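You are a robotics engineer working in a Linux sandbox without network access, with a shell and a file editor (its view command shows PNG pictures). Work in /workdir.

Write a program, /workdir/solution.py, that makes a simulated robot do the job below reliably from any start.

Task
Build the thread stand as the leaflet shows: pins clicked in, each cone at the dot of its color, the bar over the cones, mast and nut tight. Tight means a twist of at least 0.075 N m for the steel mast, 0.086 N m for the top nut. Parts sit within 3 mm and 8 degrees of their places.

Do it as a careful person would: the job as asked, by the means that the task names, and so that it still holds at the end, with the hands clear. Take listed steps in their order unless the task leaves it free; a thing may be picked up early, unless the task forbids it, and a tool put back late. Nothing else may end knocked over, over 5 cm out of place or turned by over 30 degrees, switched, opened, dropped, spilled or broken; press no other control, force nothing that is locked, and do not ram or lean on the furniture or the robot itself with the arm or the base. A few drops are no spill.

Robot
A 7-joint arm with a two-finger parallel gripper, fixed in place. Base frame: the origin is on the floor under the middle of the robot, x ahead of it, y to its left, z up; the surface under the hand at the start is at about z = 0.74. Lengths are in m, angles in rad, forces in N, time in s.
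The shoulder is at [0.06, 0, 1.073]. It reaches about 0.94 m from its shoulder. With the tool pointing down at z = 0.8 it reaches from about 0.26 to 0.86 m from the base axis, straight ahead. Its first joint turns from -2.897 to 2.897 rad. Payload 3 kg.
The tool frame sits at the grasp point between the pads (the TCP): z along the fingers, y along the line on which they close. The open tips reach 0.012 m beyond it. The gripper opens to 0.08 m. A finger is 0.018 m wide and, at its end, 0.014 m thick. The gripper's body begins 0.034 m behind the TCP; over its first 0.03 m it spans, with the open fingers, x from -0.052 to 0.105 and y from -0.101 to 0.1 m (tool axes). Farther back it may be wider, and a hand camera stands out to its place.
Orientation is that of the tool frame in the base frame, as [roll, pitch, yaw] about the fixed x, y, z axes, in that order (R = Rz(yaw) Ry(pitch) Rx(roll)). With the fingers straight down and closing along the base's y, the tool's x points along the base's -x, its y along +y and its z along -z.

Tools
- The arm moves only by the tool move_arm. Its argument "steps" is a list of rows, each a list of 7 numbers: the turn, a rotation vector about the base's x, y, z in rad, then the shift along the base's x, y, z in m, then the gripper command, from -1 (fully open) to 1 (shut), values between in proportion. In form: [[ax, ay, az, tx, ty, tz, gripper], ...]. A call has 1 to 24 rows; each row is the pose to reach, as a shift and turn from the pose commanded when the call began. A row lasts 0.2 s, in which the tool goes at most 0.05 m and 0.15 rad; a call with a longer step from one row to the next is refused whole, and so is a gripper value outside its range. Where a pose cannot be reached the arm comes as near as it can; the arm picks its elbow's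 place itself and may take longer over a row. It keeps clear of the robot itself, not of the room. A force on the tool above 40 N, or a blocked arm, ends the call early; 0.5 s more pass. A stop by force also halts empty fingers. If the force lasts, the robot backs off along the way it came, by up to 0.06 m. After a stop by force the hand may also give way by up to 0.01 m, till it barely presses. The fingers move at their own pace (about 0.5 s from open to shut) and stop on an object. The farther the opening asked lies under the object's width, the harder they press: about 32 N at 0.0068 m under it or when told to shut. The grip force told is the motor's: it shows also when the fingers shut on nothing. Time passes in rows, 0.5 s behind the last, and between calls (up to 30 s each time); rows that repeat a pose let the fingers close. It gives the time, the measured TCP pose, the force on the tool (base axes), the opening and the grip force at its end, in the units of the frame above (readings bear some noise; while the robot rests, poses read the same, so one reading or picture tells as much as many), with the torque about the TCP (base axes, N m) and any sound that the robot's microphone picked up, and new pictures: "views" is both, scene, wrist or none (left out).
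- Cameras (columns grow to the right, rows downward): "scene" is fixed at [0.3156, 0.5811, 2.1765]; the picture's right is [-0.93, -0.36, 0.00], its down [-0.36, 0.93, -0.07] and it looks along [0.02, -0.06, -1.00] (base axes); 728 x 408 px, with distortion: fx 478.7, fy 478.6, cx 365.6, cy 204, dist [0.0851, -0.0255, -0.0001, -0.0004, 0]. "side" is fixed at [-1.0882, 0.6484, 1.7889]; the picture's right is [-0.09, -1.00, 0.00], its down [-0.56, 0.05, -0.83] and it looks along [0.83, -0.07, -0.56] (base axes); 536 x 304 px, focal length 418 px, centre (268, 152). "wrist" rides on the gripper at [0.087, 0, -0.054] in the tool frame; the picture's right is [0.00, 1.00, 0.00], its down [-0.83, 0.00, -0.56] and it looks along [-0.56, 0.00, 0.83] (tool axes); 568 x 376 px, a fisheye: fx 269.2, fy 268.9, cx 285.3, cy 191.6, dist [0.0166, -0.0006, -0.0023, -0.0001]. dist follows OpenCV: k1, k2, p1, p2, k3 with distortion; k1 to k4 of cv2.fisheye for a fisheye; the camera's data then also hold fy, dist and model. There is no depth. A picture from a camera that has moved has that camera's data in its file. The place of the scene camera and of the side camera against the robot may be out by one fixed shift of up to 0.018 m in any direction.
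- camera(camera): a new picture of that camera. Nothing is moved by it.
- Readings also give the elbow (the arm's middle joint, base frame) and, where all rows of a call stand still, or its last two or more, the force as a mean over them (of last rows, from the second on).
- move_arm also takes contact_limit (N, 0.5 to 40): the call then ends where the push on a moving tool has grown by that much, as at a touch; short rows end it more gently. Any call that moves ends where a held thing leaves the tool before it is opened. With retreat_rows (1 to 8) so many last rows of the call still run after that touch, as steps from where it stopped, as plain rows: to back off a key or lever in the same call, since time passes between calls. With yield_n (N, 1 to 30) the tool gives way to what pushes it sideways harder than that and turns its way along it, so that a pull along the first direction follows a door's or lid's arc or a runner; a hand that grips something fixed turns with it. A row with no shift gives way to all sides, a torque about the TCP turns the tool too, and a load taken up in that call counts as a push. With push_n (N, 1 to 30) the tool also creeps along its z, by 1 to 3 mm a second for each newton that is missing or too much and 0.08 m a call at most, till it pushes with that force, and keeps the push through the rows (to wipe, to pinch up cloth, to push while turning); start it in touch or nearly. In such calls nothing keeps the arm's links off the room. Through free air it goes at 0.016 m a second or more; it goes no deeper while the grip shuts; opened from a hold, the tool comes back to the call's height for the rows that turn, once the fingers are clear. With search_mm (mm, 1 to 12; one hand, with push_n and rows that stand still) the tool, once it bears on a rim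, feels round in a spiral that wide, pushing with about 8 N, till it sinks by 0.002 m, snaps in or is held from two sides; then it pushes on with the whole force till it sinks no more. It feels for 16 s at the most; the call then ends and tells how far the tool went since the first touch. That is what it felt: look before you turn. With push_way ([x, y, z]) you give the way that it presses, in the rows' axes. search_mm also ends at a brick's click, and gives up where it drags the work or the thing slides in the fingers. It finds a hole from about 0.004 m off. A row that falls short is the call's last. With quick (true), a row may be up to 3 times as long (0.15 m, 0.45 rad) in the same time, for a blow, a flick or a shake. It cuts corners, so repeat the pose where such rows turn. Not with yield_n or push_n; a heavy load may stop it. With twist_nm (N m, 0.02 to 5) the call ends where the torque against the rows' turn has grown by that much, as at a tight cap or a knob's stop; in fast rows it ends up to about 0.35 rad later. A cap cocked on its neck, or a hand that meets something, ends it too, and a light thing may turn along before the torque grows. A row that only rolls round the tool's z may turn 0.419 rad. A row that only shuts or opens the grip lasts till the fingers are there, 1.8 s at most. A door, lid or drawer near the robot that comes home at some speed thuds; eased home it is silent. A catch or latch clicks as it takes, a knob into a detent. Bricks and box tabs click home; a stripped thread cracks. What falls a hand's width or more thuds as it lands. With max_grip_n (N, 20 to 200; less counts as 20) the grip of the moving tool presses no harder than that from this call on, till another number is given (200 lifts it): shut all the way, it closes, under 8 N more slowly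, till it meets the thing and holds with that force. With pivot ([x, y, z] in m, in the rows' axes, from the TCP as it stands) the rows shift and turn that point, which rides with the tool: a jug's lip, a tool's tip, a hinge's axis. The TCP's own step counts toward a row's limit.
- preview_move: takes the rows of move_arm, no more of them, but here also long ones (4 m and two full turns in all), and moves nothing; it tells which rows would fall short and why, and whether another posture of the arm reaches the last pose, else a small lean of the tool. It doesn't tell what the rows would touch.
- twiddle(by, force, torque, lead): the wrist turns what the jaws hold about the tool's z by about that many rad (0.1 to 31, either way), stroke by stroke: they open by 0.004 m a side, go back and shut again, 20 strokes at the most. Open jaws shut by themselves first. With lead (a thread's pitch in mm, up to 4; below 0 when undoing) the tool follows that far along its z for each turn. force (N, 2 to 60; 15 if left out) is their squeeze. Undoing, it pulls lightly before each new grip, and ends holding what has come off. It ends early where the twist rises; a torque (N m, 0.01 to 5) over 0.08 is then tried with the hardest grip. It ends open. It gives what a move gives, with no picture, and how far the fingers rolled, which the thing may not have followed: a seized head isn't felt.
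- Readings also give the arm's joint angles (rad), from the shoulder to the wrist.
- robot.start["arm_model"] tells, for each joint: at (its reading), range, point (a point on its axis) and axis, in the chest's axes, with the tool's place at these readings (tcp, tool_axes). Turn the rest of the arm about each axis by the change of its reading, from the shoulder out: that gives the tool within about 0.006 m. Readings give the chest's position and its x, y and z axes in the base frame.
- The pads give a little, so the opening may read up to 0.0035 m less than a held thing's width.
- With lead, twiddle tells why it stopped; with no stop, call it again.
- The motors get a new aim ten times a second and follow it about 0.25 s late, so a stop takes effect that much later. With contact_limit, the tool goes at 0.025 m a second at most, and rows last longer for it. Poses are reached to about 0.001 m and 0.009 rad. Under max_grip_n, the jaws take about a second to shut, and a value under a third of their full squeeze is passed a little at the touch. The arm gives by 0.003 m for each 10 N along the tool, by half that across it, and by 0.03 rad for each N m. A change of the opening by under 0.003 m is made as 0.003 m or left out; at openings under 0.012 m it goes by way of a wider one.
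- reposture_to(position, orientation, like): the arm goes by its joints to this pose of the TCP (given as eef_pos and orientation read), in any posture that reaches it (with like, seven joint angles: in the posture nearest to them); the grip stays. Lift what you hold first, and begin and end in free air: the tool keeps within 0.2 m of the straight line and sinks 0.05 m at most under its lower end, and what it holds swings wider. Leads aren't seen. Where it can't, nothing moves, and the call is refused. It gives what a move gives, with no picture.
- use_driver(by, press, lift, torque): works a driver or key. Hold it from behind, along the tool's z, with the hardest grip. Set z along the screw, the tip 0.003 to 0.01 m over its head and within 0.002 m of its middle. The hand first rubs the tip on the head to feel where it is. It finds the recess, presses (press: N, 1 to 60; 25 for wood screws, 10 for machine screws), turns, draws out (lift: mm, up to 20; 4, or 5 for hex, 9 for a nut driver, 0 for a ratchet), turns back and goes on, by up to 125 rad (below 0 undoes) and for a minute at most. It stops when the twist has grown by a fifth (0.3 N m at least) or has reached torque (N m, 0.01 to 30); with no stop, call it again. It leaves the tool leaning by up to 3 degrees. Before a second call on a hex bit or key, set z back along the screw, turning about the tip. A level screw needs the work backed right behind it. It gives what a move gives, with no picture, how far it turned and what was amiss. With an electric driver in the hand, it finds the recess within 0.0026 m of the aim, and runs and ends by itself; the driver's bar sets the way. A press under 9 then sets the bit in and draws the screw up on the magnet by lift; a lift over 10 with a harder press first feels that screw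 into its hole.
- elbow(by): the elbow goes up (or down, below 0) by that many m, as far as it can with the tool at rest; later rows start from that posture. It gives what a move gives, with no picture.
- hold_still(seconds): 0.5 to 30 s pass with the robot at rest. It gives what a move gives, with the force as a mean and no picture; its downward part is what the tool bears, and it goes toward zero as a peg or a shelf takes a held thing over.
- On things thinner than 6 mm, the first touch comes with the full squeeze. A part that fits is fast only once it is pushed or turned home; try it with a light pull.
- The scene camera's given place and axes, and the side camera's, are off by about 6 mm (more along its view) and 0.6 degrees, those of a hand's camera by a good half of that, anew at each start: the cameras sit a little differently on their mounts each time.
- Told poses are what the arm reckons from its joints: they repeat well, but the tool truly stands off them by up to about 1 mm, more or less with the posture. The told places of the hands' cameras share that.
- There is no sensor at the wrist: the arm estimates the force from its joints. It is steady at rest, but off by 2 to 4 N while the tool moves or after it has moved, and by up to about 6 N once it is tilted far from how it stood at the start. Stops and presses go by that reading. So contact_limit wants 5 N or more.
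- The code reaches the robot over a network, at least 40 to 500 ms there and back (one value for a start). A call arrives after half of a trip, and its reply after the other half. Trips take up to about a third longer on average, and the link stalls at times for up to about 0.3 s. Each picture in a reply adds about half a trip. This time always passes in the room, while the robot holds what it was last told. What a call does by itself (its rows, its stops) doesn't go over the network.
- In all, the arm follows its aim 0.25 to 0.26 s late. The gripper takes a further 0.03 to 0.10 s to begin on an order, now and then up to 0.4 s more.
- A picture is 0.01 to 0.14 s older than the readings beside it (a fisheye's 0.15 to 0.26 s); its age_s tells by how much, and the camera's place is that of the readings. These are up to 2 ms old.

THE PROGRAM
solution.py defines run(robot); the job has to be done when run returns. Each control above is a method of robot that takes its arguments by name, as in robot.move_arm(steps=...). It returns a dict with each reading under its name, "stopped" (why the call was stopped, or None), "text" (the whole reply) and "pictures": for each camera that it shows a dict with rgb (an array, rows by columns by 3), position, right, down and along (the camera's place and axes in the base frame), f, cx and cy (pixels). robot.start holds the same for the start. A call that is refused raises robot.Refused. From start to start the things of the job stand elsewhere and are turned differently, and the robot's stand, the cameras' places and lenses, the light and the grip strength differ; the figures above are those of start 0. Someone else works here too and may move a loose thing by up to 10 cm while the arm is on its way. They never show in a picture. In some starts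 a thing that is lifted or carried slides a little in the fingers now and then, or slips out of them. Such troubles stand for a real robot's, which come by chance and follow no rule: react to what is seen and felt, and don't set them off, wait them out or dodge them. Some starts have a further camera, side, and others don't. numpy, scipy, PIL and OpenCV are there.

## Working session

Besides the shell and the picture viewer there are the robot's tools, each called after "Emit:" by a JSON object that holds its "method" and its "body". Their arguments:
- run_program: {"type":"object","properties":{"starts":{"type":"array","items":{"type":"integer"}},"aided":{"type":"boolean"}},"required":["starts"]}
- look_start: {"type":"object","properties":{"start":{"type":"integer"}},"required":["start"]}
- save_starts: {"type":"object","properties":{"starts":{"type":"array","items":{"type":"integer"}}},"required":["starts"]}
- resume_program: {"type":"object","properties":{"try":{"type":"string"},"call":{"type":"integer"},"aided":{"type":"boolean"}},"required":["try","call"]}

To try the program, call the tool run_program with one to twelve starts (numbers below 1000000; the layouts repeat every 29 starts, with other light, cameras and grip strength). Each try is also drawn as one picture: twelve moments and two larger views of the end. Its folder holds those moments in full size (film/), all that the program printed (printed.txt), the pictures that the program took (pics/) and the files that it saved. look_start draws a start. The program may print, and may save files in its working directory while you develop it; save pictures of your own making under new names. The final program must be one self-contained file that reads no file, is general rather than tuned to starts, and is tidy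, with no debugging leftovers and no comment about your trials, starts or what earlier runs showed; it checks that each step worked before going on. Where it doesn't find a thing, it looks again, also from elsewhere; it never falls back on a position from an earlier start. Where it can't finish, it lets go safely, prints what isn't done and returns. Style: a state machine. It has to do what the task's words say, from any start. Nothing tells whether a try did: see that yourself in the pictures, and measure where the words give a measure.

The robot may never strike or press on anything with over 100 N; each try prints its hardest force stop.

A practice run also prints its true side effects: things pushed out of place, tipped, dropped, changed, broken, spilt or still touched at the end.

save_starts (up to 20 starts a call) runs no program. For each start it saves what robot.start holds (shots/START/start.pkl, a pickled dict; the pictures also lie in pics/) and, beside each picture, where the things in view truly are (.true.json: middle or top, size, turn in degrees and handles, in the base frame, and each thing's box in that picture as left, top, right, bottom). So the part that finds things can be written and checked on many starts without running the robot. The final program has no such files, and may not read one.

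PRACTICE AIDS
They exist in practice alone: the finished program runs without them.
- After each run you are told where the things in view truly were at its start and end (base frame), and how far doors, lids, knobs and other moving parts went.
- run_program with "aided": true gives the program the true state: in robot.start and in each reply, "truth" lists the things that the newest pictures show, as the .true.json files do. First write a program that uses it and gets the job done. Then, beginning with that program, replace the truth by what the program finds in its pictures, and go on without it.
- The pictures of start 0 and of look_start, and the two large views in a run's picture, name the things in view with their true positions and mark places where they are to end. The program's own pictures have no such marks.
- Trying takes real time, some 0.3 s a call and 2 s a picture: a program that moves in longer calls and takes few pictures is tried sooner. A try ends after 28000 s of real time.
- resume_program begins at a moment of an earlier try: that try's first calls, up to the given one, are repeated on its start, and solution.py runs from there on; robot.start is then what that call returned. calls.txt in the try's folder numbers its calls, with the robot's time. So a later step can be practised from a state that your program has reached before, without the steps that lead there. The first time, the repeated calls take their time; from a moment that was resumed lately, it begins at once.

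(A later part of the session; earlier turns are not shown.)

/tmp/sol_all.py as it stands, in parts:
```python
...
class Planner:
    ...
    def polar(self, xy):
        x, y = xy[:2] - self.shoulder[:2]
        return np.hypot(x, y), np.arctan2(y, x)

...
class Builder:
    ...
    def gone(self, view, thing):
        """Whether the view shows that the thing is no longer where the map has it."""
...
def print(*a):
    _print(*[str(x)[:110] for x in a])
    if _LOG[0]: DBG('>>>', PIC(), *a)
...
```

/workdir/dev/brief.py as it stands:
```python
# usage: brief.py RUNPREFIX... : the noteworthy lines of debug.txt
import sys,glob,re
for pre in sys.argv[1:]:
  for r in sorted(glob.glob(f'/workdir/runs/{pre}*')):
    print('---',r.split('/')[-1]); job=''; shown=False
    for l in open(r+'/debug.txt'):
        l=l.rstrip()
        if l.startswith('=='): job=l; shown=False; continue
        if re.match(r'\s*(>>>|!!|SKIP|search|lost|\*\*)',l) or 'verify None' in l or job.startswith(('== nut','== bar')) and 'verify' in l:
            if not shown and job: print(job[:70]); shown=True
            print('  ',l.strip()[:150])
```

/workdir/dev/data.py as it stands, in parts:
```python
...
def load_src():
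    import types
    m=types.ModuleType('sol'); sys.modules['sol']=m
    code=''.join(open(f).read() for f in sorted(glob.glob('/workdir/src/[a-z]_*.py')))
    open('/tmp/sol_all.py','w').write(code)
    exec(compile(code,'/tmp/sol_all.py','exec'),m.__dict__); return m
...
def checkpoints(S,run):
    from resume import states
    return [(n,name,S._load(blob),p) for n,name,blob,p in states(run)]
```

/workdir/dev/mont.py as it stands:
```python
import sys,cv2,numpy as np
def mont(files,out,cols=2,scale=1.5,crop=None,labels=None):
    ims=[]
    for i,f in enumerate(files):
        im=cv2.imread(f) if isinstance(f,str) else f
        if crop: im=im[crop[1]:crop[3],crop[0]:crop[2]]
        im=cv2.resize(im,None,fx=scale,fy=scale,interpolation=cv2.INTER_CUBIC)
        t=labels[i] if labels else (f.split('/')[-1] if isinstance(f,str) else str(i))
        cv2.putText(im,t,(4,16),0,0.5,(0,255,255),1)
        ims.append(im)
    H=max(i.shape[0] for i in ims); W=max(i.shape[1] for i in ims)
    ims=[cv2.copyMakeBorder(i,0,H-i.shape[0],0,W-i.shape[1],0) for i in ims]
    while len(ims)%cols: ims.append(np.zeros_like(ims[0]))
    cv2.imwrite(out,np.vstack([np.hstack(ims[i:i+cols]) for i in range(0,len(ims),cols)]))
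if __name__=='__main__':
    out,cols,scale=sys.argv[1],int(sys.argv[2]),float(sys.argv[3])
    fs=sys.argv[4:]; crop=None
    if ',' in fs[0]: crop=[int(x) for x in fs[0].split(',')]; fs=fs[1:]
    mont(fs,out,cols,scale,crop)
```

Emit:
{"method": "run_program", "body": {"starts": [3,4,19,0,11,25,27,28]}}

```text
start 3: the program ran to its end; ended at 1503 s after 541 calls; force stops 0; side effects: none; picture: runs/019_start3/film.png
truly, at the start (base frame, m): thread stand base middle [0.346, 0.417, 0.754], turned -45.0 degrees; felt pad middle [-0.005, 0.517, 0.744], turned 145.0 degrees; cone holder middle [0.421, 0.562, 0.756], turned 132.0 degrees; yellow thread cone middle [0.546, 0.273, 0.796], turned -81.0 degrees; felt pad middle [0.103, 0.528, 0.744], turned -124.0 degrees; cone holder middle [0.273, 0.355, 0.756], turned 123.0 degrees; green thread cone middle [0.491, 0.205, 0.796], turned 43.0 degrees; felt pad middle [-0.094, 0.578, 0.744], turned 123.0 degrees; cone holder middle [0.442, 0.467, 0.756], turned -110.0 degrees; red thread cone middle [0.413, 0.136, 0.796], turned 165.0 degrees; felt pad middle [0.118, 0.711, 0.744], turned -74.0 degrees; cone holder middle [0.334, 0.565, 0.756], turned -137.0 degrees; blue thread cone middle [0.583, 0.362, 0.796], turned -141.0 degrees; thread guide bar middle [0.256, 0.305, 0.745], turned 133.0 degrees; spool pin middle [0.319, 0.658, 0.788], turned -41.0 degrees; spool pin middle [0.287, 0.685, 0.788], turned -41.0 degrees
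truly, at the end (base frame, m): thread stand base middle [0.346, 0.417, 0.754], turned -45.0 degrees; felt pad middle [0.308, 0.456, 0.758], turned -170.0 degrees; cone holder middle [0.385, 0.377, 0.778], turned 48.0 degrees; yellow thread cone middle [0.258, 0.506, 0.818], turned -6.0 degrees; felt pad middle [0.386, 0.378, 0.758], turned 122.0 degrees; cone holder middle [0.433, 0.329, 0.778], turned 179.0 degrees; green thread cone middle [0.308, 0.456, 0.818], turned 118.0 degrees; felt pad middle [0.258, 0.506, 0.758], turned 84.0 degrees; cone holder middle [0.307, 0.456, 0.778], turned -74.0 degrees; red thread cone middle [0.386, 0.379, 0.818], turned 79.0 degrees; felt pad middle [0.435, 0.33, 0.758], turned -169.0 degrees; cone holder middle [0.258, 0.506, 0.778], turned -111.0 degrees; blue thread cone middle [0.434, 0.329, 0.818], turned -105.0 degrees; thread guide bar middle [0.347, 0.417, 0.964], turned 133.0 degrees; spool pin middle [0.307, 0.456, 0.787], turned 85.0 degrees; spool pin middle [0.258, 0.505, 0.786], turned -51.0 degrees
pick: the pin did not come up
inspect: a rack is no longer where it was [0.26 0.71]
inspect: a rack is no longer where it was [0.26 0.71]
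inspect: a rack is no longer where it was [0.26 0.71]
inspect: a rack is no longer where it was [0.26 0.71]
fit: the pad did not go down to its place
fit: the bar did not go down to its place
The stand is built.

start 4: the program ran to its end; ended at 1444 s after 503 calls; force stops 0; side effects: none; picture: runs/019_start4/film.png
truly, at the start (base frame, m): thread stand base middle [0.402, 0.423, 0.754], turned -44.0 degrees; felt pad middle [0.178, 0.559, 0.744], turned -154.0 degrees; cone holder middle [0.523, 0.608, 0.756], turned -133.0 degrees; yellow thread cone middle [0.67, 0.086, 0.796], turned -125.0 degrees; felt pad middle [-0.006, 0.644, 0.744], turned 152.0 degrees; cone holder middle [0.473, 0.507, 0.756], turned -93.0 degrees; green thread cone middle [0.592, 0.252, 0.796], turned -59.0 degrees; felt pad middle [0.061, 0.543, 0.744], turned 8.0 degrees; cone holder middle [0.297, 0.385, 0.756], turned -75.0 degrees; red thread cone middle [0.509, 0.201, 0.796], turned -65.0 degrees; felt pad middle [0.114, 0.683, 0.744], turned 96.0 degrees; cone holder middle [0.552, 0.461, 0.756], turned -71.0 degrees; blue thread cone middle [0.679, 0.411, 0.796], turned -9.0 degrees; thread guide bar middle [0.225, 0.348, 0.745], turned 128.0 degrees; spool pin middle [0.405, 0.649, 0.788], turned -51.0 degrees; spool pin middle [0.379, 0.682, 0.788], turned -51.0 degrees
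truly, at the end (base frame, m): thread stand base middle [0.402, 0.423, 0.754], turned -44.0 degrees; felt pad middle [0.519, 0.287, 0.753], turned 2.0 degrees; cone holder middle [0.441, 0.385, 0.778], turned 154.0 degrees; yellow thread cone middle [0.313, 0.51, 0.818], turned -79.0 degrees; felt pad middle [0.442, 0.385, 0.758], turned 27.0 degrees; cone holder middle [0.491, 0.336, 0.77], turned 143.0 degrees; green thread cone middle [0.363, 0.462, 0.818], turned -3.0 degrees; felt pad middle [0.362, 0.462, 0.758], turned 73.0 degrees; cone holder middle [0.363, 0.462, 0.778], turned 69.0 degrees; red thread cone middle [0.442, 0.386, 0.818], turned -109.0 degrees; felt pad middle [0.312, 0.511, 0.758], turned 80.0 degrees; cone holder middle [0.312, 0.511, 0.778], turned 45.0 degrees; blue thread cone middle [0.491, 0.336, 0.81], turned -72.0 degrees; thread guide bar middle [0.402, 0.423, 0.964], turned 137.0 degrees; spool pin middle [0.363, 0.462, 0.787], turned 77.0 degrees; spool pin middle [0.441, 0.385, 0.787], turned 17.0 degrees
The stand is built.

start 19: the program ran to its end; ended at 307 s after 62 calls; force stops 0; side effects: none; picture: runs/019_start19/film.png
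truly, at the start (base frame, m): thread stand base middle [0.484, 0.436, 0.754], turned -44.0 degrees; felt pad middle [0.159, 0.598, 0.744], turned -109.0 degrees; cone holder middle [0.623, 0.487, 0.756], turned 102.0 degrees; yellow thread cone middle [0.736, 0.056, 0.796], turned -45.0 degrees; felt pad middle [0.103, 0.714, 0.744], turned -57.0 degrees; cone holder middle [0.53, 0.191, 0.756], turned 135.0 degrees; green thread cone middle [0.634, 0.252, 0.796], turned -58.0 degrees; felt pad middle [0.188, 0.494, 0.744], turned -101.0 degrees; cone holder middle [0.208, 0.386, 0.756], turned 107.0 degrees; red thread cone middle [0.573, 0.146, 0.796], turned -36.0 degrees; felt pad middle [0.489, 0.664, 0.744], turned -94.0 degrees; cone holder middle [0.302, 0.55, 0.756], turned 141.0 degrees; blue thread cone middle [0.747, 0.357, 0.796], turned 96.0 degrees; thread guide bar middle [0.385, 0.29, 0.745], turned -33.0 degrees; spool pin middle [0.378, 0.637, 0.788], turned -33.0 degrees; spool pin middle [0.343, 0.66, 0.788], turned -33.0 degrees
truly, at the end (base frame, m): thread stand base middle [0.483, 0.436, 0.754], turned -44.0 degrees; felt pad middle [0.159, 0.598, 0.744], turned -109.0 degrees; cone holder middle [0.623, 0.487, 0.756], turned 102.0 degrees; yellow thread cone middle [0.736, 0.056, 0.796], turned -45.0 degrees; felt pad middle [0.103, 0.714, 0.744], turned -57.0 degrees; cone holder middle [0.53, 0.191, 0.756], turned 135.0 degrees; green thread cone middle [0.634, 0.252, 0.796], turned -58.0 degrees; felt pad middle [0.188, 0.494, 0.744], turned -101.0 degrees; cone holder middle [0.208, 0.386, 0.756], turned 107.0 degrees; red thread cone middle [0.573, 0.146, 0.796], turned -36.0 degrees; felt pad middle [0.489, 0.664, 0.744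], turned -94.0 degrees; cone holder middle [0.302, 0.55, 0.756], turned 141.0 degrees; blue thread cone middle [0.747, 0.357, 0.796], turned 96.0 degrees; thread guide bar middle [0.385, 0.29, 0.745], turned -33.0 degrees; spool pin middle [0.378, 0.637, 0.788], turned -33.0 degrees; spool pin middle [0.343, 0.66, 0.788], turned -33.0 degrees
verify: no free place to look from
survey: no free way for the arm
inspect: no free way for the arm
inspect: no free way for the arm
survey: no free way for the arm
inspect: no free way for the arm
survey: no free way for the arm
inspect: no free way for the arm
survey: no free way for the arm
inspect: no free way for the arm
survey: no free way for the arm
inspect: no free way for the arm
survey: no free way for the arm
inspect: no free way for the arm
survey: no free way for the arm
finish: no free way for the arm
Not done: 2 x pad, 4 x holder, 4 x cone, 1 x bar, 1 x nut

start 0: the program ran to its end; ended at 1060 s after 433 calls; force stops 0; side effects: ts bar is still touched; picture: runs/019_start0/film.png
truly, at the start (base frame, m): thread stand base middle [0.347, 0.417, 0.754], turned -45.0 degrees; felt pad middle [-0.074, 0.639, 0.744], turned -48.0 degrees; cone holder middle [0.05, 0.542, 0.756], turned 140.0 degrees; yellow thread cone middle [0.559, 0.147, 0.796], turned 98.0 degrees; felt pad middle [0.181, 0.844, 0.744], turned 111.0 degrees; cone holder middle [0.204, 0.412, 0.756], turned 162.0 degrees; green thread cone middle [0.536, 0.288, 0.796], turned 7.0 degrees; felt pad middle [0.383, 0.526, 0.744], turned -90.0 degrees; cone holder middle [0.526, 0.39, 0.756], turned 87.0 degrees; red thread cone middle [0.434, 0.167, 0.796], turned -24.0 degrees; felt pad middle [0.114, 0.495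, 0.744], turned 24.0 degrees; cone holder middle [0.384, 0.24, 0.756], turned 45.0 degrees; blue thread cone middle [0.707, 0.393, 0.796], turned 124.0 degrees; thread guide bar middle [0.197, 0.297, 0.745], turned 128.0 degrees; spool pin middle [0.218, 0.592, 0.788], turned -60.0 degrees; spool pin middle [0.197, 0.628, 0.788], turned -60.0 degrees
truly, at the end (base frame, m): thread stand base middle [0.346, 0.417, 0.754], turned -45.0 degrees; felt pad middle [0.434, 0.329, 0.758], turned -163.0 degrees; cone holder middle [0.386, 0.379, 0.778], turned 25.0 degrees; yellow thread cone middle [0.258, 0.506, 0.818], turned -177.0 degrees; felt pad middle [0.181, 0.844, 0.744], turned 111.0 degrees; cone holder middle [0.258, 0.505, 0.778], turned -143.0 degrees; green thread cone middle [0.308, 0.457, 0.81], turned 12.0 degrees; felt pad middle [0.258, 0.505, 0.758], turned -66.0 degrees; cone holder middle [0.307, 0.456, 0.77], turned 132.0 degrees; red thread cone middle [0.385, 0.378, 0.818], turned -9.0 degrees; felt pad middle [0.386, 0.379, 0.758], turned -80.0 degrees; cone holder middle [0.434, 0.329, 0.778], turned 59.0 degrees; blue thread cone middle [0.435, 0.329, 0.818], turned 169.0 degrees; thread guide bar middle [0.225, 0.391, 1.111], turned 67.0 degrees; spool pin middle [0.385, 0.379, 0.787], turned -175.0 degrees; steel mast middle [0.346, 0.417, 0.866], turned -91.0 degrees
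choose: the hand has no room to take a pad to its place
carry: the base is no longer where it was
carry: the base is no longer where it was
carry: the base is no longer where it was
Not done: 1 x bar, 1 x nut

start 11: the program ran to its end; ended at 1281 s after 483 calls; force stops 0; side effects: none; picture: runs/019_start11/film.png
truly, at the start (base frame, m): thread stand base middle [0.558, 0.408, 0.754], turned -47.0 degrees; felt pad middle [0.195, 0.49, 0.744], turned -52.0 degrees; cone holder middle [0.548, 0.696, 0.756], turned -13.0 degrees; yellow thread cone middle [0.79, 0.116, 0.796], turned 69.0 degrees; felt pad middle [0.206, 0.658, 0.744], turned -27.0 degrees; cone holder middle [0.329, 0.444, 0.756], turned 136.0 degrees; green thread cone middle [0.71, 0.243, 0.796], turned -46.0 degrees; felt pad middle [0.465, 0.776, 0.744], turned 102.0 degrees; cone holder middle [0.595, 0.229, 0.756], turned -121.0 degrees; red thread cone middle [0.655, 0.145, 0.796], turned -84.0 degrees; felt pad middle [0.324, 0.559, 0.744], turned -50.0 degrees; cone holder middle [0.532, 0.58, 0.756], turned -103.0 degrees; blue thread cone middle [0.792, 0.283, 0.796], turned -94.0 degrees; thread guide bar middle [0.442, 0.305, 0.745], turned -44.0 degrees; spool pin middle [0.418, 0.604, 0.788], turned -42.0 degrees; spool pin middle [0.387, 0.632, 0.788], turned -42.0 degrees
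truly, at the end (base frame, m): thread stand base middle [0.559, 0.406, 0.754], turned -47.0 degrees; felt pad middle [0.521, 0.446, 0.758], turned 21.0 degrees; cone holder middle [0.474, 0.498, 0.778], turned -140.0 degrees; yellow thread cone middle [0.474, 0.498, 0.818], turned 92.0 degrees; felt pad middle [0.644, 0.316, 0.758], turned -94.0 degrees; cone holder middle [0.522, 0.446, 0.778], turned -163.0 degrees; green thread cone middle [0.521, 0.447, 0.818], turned -33.0 degrees; felt pad middle [0.465, 0.776, 0.744], turned 102.0 degrees; cone holder middle [0.596, 0.366, 0.77], turned -28.0 degrees; red thread cone middle [0.596, 0.365, 0.81], turned 179.0 degrees; felt pad middle [0.474, 0.498, 0.758], turned -10.0 degrees; cone holder middle [0.644, 0.315, 0.778], turned -139.0 degrees; blue thread cone middle [0.645, 0.315, 0.818], turned 9.0 degrees; thread guide bar middle [0.559, 0.407, 0.964], turned -47.0 degrees; spool pin middle [0.596, 0.366, 0.787], turned -98.0 degrees; spool pin middle [0.644, 0.315, 0.787], turned -135.0 degrees
fit: the pad did not go down to its place
choose: the hand has no room to take a pad to its place
The stand is built.

start 25: the program ran to its end; ended at 1502 s after 525 calls; force stops 0; side effects: none; picture: runs/019_start25/film.png
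truly, at the start (base frame, m): thread stand base middle [0.631, 0.51, 0.754], turned -46.0 degrees; felt pad middle [0.593, 0.375, 0.744], turned -88.0 degrees; cone holder middle [0.343, 0.652, 0.756], turned 72.0 degrees; yellow thread cone middle [0.815, 0.141, 0.796], turned 4.0 degrees; felt pad middle [0.137, 0.696, 0.744], turned -103.0 degrees; cone holder middle [0.652, 0.275, 0.756], turned -96.0 degrees; green thread cone middle [0.781, 0.256, 0.796], turned -117.0 degrees; felt pad middle [0.202, 0.616, 0.744], turned 52.0 degrees; cone holder middle [0.204, 0.454, 0.756], turned -108.0 degrees; red thread cone middle [0.595, 0.123, 0.796], turned -147.0 degrees; felt pad middle [0.293, 0.562, 0.744], turned 100.0 degrees; cone holder middle [0.457, 0.491, 0.756], turned -101.0 degrees; blue thread cone middle [0.823, 0.345, 0.796], turned 150.0 degrees; thread guide bar middle [0.375, 0.371, 0.745], turned 109.0 degrees; spool pin middle [0.471, 0.669, 0.788], turned -39.0 degrees; spool pin middle [0.438, 0.696, 0.788], turned -39.0 degrees
truly, at the end (base frame, m): thread stand base middle [0.631, 0.51, 0.754], turned -46.0 degrees; felt pad middle [0.669, 0.471, 0.758], turned -84.0 degrees; cone holder middle [0.669, 0.471, 0.778], turned 86.0 degrees; yellow thread cone middle [0.544, 0.6, 0.818], turned 39.0 degrees; felt pad middle [0.593, 0.549, 0.758], turned -39.0 degrees; cone holder middle [0.544, 0.6, 0.778], turned -41.0 degrees; green thread cone middle [0.593, 0.548, 0.818], turned -44.0 degrees; felt pad middle [0.718, 0.42, 0.758], turned -65.0 degrees; cone holder middle [0.592, 0.549, 0.778], turned -34.0 degrees; red thread cone middle [0.67, 0.471, 0.818], turned -22.0 degrees; felt pad middle [0.544, 0.6, 0.758], turned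 105.0 degrees; cone holder middle [0.717, 0.42, 0.778], turned 172.0 degrees; blue thread cone middle [0.717, 0.42, 0.818], turned -116.0 degrees; thread guide bar middle [0.631, 0.509, 0.964], turned 133.0 degrees; spool pin middle [0.593, 0.549, 0.787], turned -155.0 degrees; spool pin middle [0.544, 0.6, 0.787], turned -28.0 degrees
fit: the bar did not go down to its place
tighten: the nut did not come tight
choose: no nut is to be seen
The stand is built.

start 27: the program ran to its end; ended at 1199 s after 460 calls; force stops 0; side effects: ts blue is still touched; picture: runs/019_start27/film.png
truly, at the start (base frame, m): thread stand base middle [0.514, 0.387, 0.754], turned 136.0 degrees; felt pad middle [0.269, 0.459, 0.744], turned -144.0 degrees; cone holder middle [0.541, 0.593, 0.756], turned -73.0 degrees; yellow thread cone middle [0.918, 0.165, 0.796], turned -111.0 degrees; felt pad middle [0.16, 0.609, 0.744], turned -161.0 degrees; cone holder middle [0.56, 0.507, 0.756], turned 96.0 degrees; green thread cone middle [0.752, 0.227, 0.796], turned -133.0 degrees; felt pad middle [0.504, 0.727, 0.744], turned 64.0 degrees; cone holder middle [0.615, 0.111, 0.756], turned -114.0 degrees; red thread cone middle [0.645, 0.195, 0.796], turned 172.0 degrees; felt pad middle [0.279, 0.568, 0.744], turned -146.0 degrees; cone holder middle [0.656, 0.511, 0.756], turned -165.0 degrees; blue thread cone middle [0.768, 0.41, 0.796], turned -38.0 degrees; thread guide bar middle [0.435, 0.302, 0.745], turned -44.0 degrees; spool pin middle [0.402, 0.587, 0.788], turned -63.0 degrees; spool pin middle [0.383, 0.624, 0.788], turned -63.0 degrees
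truly, at the end (base frame, m): thread stand base middle [0.512, 0.389, 0.754], turned 136.0 degrees; felt pad middle [0.472, 0.427, 0.758], turned -58.0 degrees; cone holder middle [0.551, 0.352, 0.778], turned -47.0 degrees; yellow thread cone middle [0.602, 0.303, 0.818], turned 35.0 degrees; felt pad middle [0.422, 0.477, 0.758], turned -164.0 degrees; cone holder middle [0.602, 0.303, 0.778], turned -66.0 degrees; green thread cone middle [0.552, 0.35, 0.818], turned -88.0 degrees; felt pad middle [0.602, 0.303, 0.758], turned 90.0 degrees; cone holder middle [0.472, 0.427, 0.778], turned 122.0 degrees; red thread cone middle [0.473, 0.426, 0.818], turned -152.0 degrees; felt pad middle [0.551, 0.351, 0.758], turned -68.0 degrees; cone holder middle [0.422, 0.476, 0.778], turned -129.0 degrees; blue thread cone middle [0.254, 0.363, 1.086], turned -16.0 degrees; thread guide bar middle [0.435, 0.302, 0.745], turned -44.0 degrees; spool pin middle [0.552, 0.351, 0.787], turned -94.0 degrees; spool pin middle [0.422, 0.476, 0.787], turned -60.0 degrees
fit: the pad did not go down to its place
carry: the base is no longer where it was
carry: the base is no longer where it was
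carry: the base is no longer where it was
Not done: 1 x cone, 1 x bar, 1 x nut

start 28: the program ran to its end; ended at 101 s after 32 calls; force stops 1, the hardest at 124 N; side effects: none; picture: runs/019_start28/film.png
truly, at the start (base frame, m): thread stand base middle [0.35, 0.54, 0.754], turned 0.0 degrees; felt pad middle [0.412, 0.435, 0.744], turned 177.0 degrees; cone holder middle [0.258, 0.716, 0.756], turned 120.0 degrees; yellow thread cone middle [0.808, 0.476, 0.796], turned 147.0 degrees; felt pad middle [0.044, 0.383, 0.744], turned -16.0 degrees; cone holder middle [0.28, 0.43, 0.756], turned -169.0 degrees; green thread cone middle [0.668, 0.517, 0.796], turned 30.0 degrees; felt pad middle [0.137, 0.417, 0.744], turned -81.0 degrees; cone holder middle [0.362, 0.643, 0.756], turned 174.0 degrees; red thread cone middle [0.576, 0.413, 0.796], turned -3.0 degrees; felt pad middle [-0.086, 0.559, 0.744], turned -72.0 degrees; cone holder middle [0.626, 0.341, 0.756], turned 38.0 degrees; blue thread cone middle [0.454, 0.676, 0.796], turned 141.0 degrees; thread guide bar middle [0.378, 0.372, 0.745], turned -3.0 degrees; spool pin middle [0.172, 0.708, 0.788], turned -5.0 degrees; spool pin middle [0.13, 0.712, 0.788], turned -5.0 degrees
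truly, at the end (base frame, m): thread stand base middle [0.35, 0.54, 0.754], turned 0.0 degrees; felt pad middle [0.412, 0.435, 0.744], turned 177.0 degrees; cone holder middle [0.258, 0.716, 0.756], turned 120.0 degrees; yellow thread cone middle [0.808, 0.476, 0.796], turned 147.0 degrees; felt pad middle [0.044, 0.383, 0.744], turned -16.0 degrees; cone holder middle [0.28, 0.43, 0.756], turned -169.0 degrees; green thread cone middle [0.668, 0.517, 0.796], turned 30.0 degrees; felt pad middle [0.137, 0.417, 0.744], turned -81.0 degrees; cone holder middle [0.362, 0.643, 0.756], turned 174.0 degrees; red thread cone middle [0.576, 0.413, 0.796], turned -3.0 degrees; felt pad middle [-0.086, 0.559, 0.744], turned -72.0 degrees; cone holder middle [0.626, 0.341, 0.756], turned 38.0 degrees; blue thread cone middle [0.454, 0.676, 0.796], turned 141.0 degrees; thread guide bar middle [0.378, 0.372, 0.745], turned -3.0 degrees; spool pin middle [0.172, 0.708, 0.788], turned -5.0 degrees; spool pin middle [0.13, 0.712, 0.788], turned -5.0 degrees
explore: stopped on the way (stopped in row 5: the force on the tool passed its limit at 124 N (the readings a
Not done: 1 x mast, 4 x pin, 4 x pad, 4 x holder, 4 x cone, 1 x bar, 1 x nut
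```

```bash
cd /workdir; python3 dev/brief.py 019 | sed 's/; the commanded pose is now the measured one//; s/stopped in row [0-9]*: //; s/; the comm.*//' | grep -v 'left the tool$' | cut -c1-110
```

```text
--- 019_start0
== pad 0.125 from [-0.07  0.64] r 0.65 tilt 0 merit 0.88 rel 18 -> -36
   >>> c227/p77 choose: the hand has no room to take a pad to its place
   SKIP pad -0.055
== bar 0.0 from [0.2 0.3] r 0.33 tilt -20 merit 0.85 rel 63 -> 79
   >>> c426/p137 carry: the base is no longer where it was
   ** still held c427/p138 0.0176
   >>> c428/p139 carry: the base is no longer where it was
   ** still held c429/p140 0.0176
   >>> c430/p141 carry: the base is no longer where it was
   ** still held c431/p142 0.0176
   >>> c433/p144 Not done: 1 x bar, 1 x nut
--- 019_start11
== pad -0.125 from [0.32 0.56] r 0.62 tilt 4 merit 0.88 rel -15 -> 43
   >>> c201/p67 fit: the pad did not go down to its place
   ** still held c202/p68 0.0483
== pad 0.125 from [0.21 0.66] r 0.67 tilt 8 merit 0.86 rel -17 -> -35
   >>> c237/p78 choose: the hand has no room to take a pad to its place
   SKIP pad 0.055
== bar 0.0 from [0.44 0.3 ] r 0.49 tilt 12 merit 0.85 rel 97 -> 94
   verify (([-0.29,  0.25]), (-0.014530733949885312))
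== nut 0.0 from [0.58 0.12] r 0.53 tilt -4 merit 0.86 rel 17 -> 24
   verify (([-0.22,  0.5 ]), (0.023731215916069918))
   >>> c483/p148 The stand is built.
--- 019_start19
== mast 0.0 from [0.23 0.73] r 0.75 tilt 0 merit 1.00 rel 19 -> 20
   >>> c48/p25 verify: no free place to look from
   >>> c50/p25 survey: no free way for the arm
   SKIP pin 0.0
== pin -0.055 from [0.27 0.71] r 0.74 tilt -30 merit 0.73 rel 83 -> 25
   >>> c50/p25 inspect: no free way for the arm
   SKIP pin -0.055
== pin 0.055 from [0.38 0.64] r 0.71 tilt 16 merit 0.74 rel 83 -> 45
   >>> c50/p25 inspect: no free way for the arm
   >>> c52/p25 survey: no free way for the arm
   SKIP pin 0.055
== pin -0.125 from [0.27 0.71] r 0.74 tilt 0 merit 0.94 rel 53 -> 29
   >>> c52/p25 inspect: no free way for the arm
   >>> c54/p25 survey: no free way for the arm
   SKIP pin -0.125
== pin 0.125 from [0.38 0.64] r 0.71 tilt 8 merit 0.87 rel 83 -> -38
   >>> c54/p25 inspect: no free way for the arm
   >>> c56/p25 survey: no free way for the arm
   SKIP pin 0.125
== pad -0.055 from [0.19 0.49] r 0.51 tilt -8 merit 0.70 rel -6 -> 125
   >>> c56/p25 inspect: no free way for the arm
   >>> c58/p25 survey: no free way for the arm
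   SKIP pad -0.055
== pad 0.055 from [0.16 0.6 ] r 0.61 tilt 12 merit 0.65 rel 59 -> 45
   >>> c58/p25 inspect: no free way for the arm
   >>> c60/p25 survey: no free way for the arm
   SKIP pad 0.055
== pad -0.125 from [0.16 0.6 ] r 0.61 tilt 0 merit 0.95 rel 19 -> 39
   >>> c60/p25 inspect: no free way for the arm
   >>> c62/p25 survey: no free way for the arm
   >>> c62/p25 finish: no free way for the arm
   >>> c62/p25 Not done: 2 x pad, 4 x holder, 4 x cone, 1 x bar, 1 x nut
--- 019_start25
== pad -0.055 from [0.14 0.69] r 0.70 tilt -8 merit 0.71 rel 26 -> 128
== pad -0.125 from [0.29 0.56] r 0.61 tilt 4 merit 0.93 rel 23 -> 43
== pad 0.125 from [0.2  0.61] r 0.63 tilt 8 merit 0.87 rel 33 -> -39
== bar 0.0 from [0.38 0.37] r 0.49 tilt -8 merit 0.86 rel 60 -> 92
   >>> c469/p143 fit: the bar did not go down to its place
   ** still held c470/p144 0.0179
   verify None
== nut 0.0 from [0.6  0.23] r 0.59 tilt 0 merit 0.93 rel 27 -> 22
   >>> c507/p153 tighten: the nut did not come tight
   >>> c524/p167 choose: no nut is to be seen
   SKIP nut 0.0
   >>> c525/p168 The stand is built.
--- 019_start27
== pin 0.055 from [0.34 0.7 ] r 0.75 tilt -8 merit 0.70 rel 70 -> 50
   search [-0.63  0.95  4.9 ] it sank and bears again, or is held from two sides
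== pin 0.125 from [0.36 0.66] r 0.73 tilt 0 merit 0.98 rel 22 -> 33
   search [-0.02 -0.63  4.12] it sank and bears again, or is held from two sides
== pad 0.055 from [0.27 0.46] r 0.50 tilt -8 merit 0.70 rel 25 -> 130
   >>> c209/p67 fit: the pad did not go down to its place
   ** still held c210/p68 0.0475
== pad -0.125 from [0.51 0.73] r 0.85 tilt -25 merit 0.49 rel -178 -> 
== pad 0.125 from [0.16 0.61] r 0.62 tilt 0 merit 0.95 rel 19 -> 43
== cone 0.125 from [0.77 0.41] r 0.82 tilt 16 merit 0.85 rel 10 -> -77
   >>> c453/p139 carry: the base is no longer where it was
   ** still held c454/p140 0.0382
   >>> c455/p141 carry: the base is no longer where it was
   ** still held c456/p142 0.0382
   >>> c457/p143 carry: the base is no longer where it was
   ** still held c458/p144 0.0382
   >>> c460/p146 Not done: 1 x cone, 1 x bar, 1 x nut
--- 019_start28
   !! 30 move_arm None the force on the tool passed its limit at 124 N (the readings are from after the stop)
   >>> c30/p15 explore: stopped on the way (the force on the tool passed its limit at 124 N (the readings are 
   >>> c32/p16 Not done: 1 x mast, 4 x pin, 4 x pad, 4 x holder, 4 x cone, 1 x bar, 1 x nut
--- 019_start3
== pin 0.055 from [0.22 0.74] r 0.76 tilt -8 merit 0.69 rel 72 -> -54
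   >>> c94/p39 pick: the pin did not come up
   lost c95/p40
== pin 0.055 from [0.22 0.74] r 0.76 tilt -8 merit 0.68 rel 71 -> -54
   >>> c116/p58 inspect: a rack is no longer where it was [0.26 0.71]
   SKIP pin 0.055
== pin 0.125 from [0.22 0.74] r 0.76 tilt -4 merit 0.90 rel 61 -> 54
   >>> c144/p67 inspect: a rack is no longer where it was [0.26 0.71]
== pin 0.125 from [0.22 0.74] r 0.76 tilt 0 merit 0.91 rel 61 -> -46
   >>> c166/p85 inspect: a rack is no longer where it was [0.26 0.71]
   SKIP pin 0.125
== pad 0.055 from [0.1  0.53] r 0.53 tilt -4 merit 0.62 rel 25 -> -54
   >>> c190/p93 inspect: a rack is no longer where it was [0.26 0.71]
== pad 0.055 from [0.1  0.53] r 0.53 tilt -4 merit 0.62 rel 25 -> -54
== pad -0.125 from [-0.09  0.58] r 0.60 tilt 0 merit 0.96 rel 25 -> 26
   >>> c255/p122 fit: the pad did not go down to its place
   ** still held c256/p123 0.0483
== pad 0.125 from [0.12 0.71] r 0.71 tilt -8 merit 0.81 rel 105 -> 54
== bar 0.0 from [0.26 0.3 ] r 0.36 tilt -20 merit 0.76 rel 77 -> 80
   >>> c495/p194 fit: the bar did not go down to its place
   ** still held c496/p195 0.0177
   search [-1.33 -0.68 -0.2 ] it sank and bears again, or is held from two sides
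   verify None
== nut 0.0 from [0.29 0.19] r 0.30 tilt -16 merit 0.63 rel 12 -> 20
   verify (([0.12, 0.21]), (-2.276544604386541))
   >>> c541/p206 The stand is built.
--- 019_start4
== pad 0.055 from [-0.01  0.64] r 0.65 tilt -4 merit 0.62 rel 24 -> -5
== pad -0.125 from [0.11 0.68] r 0.68 tilt 0 merit 0.96 rel 25 -> 32
== pad 0.125 from [0.18 0.56] r 0.57 tilt -20 merit 0.79 rel 22 -> -82
   verify None
== bar 0.0 from [0.22 0.35] r 0.39 tilt -16 merit 0.87 rel 63 -> 84
   verify None
== nut 0.0 from [0.42 0.25] r 0.44 tilt -8 merit 0.75 rel 5 -> 24
   verify (([-0.06,  0.06]), (0.9780765249431616))
   >>> c503/p154 The stand is built.
```

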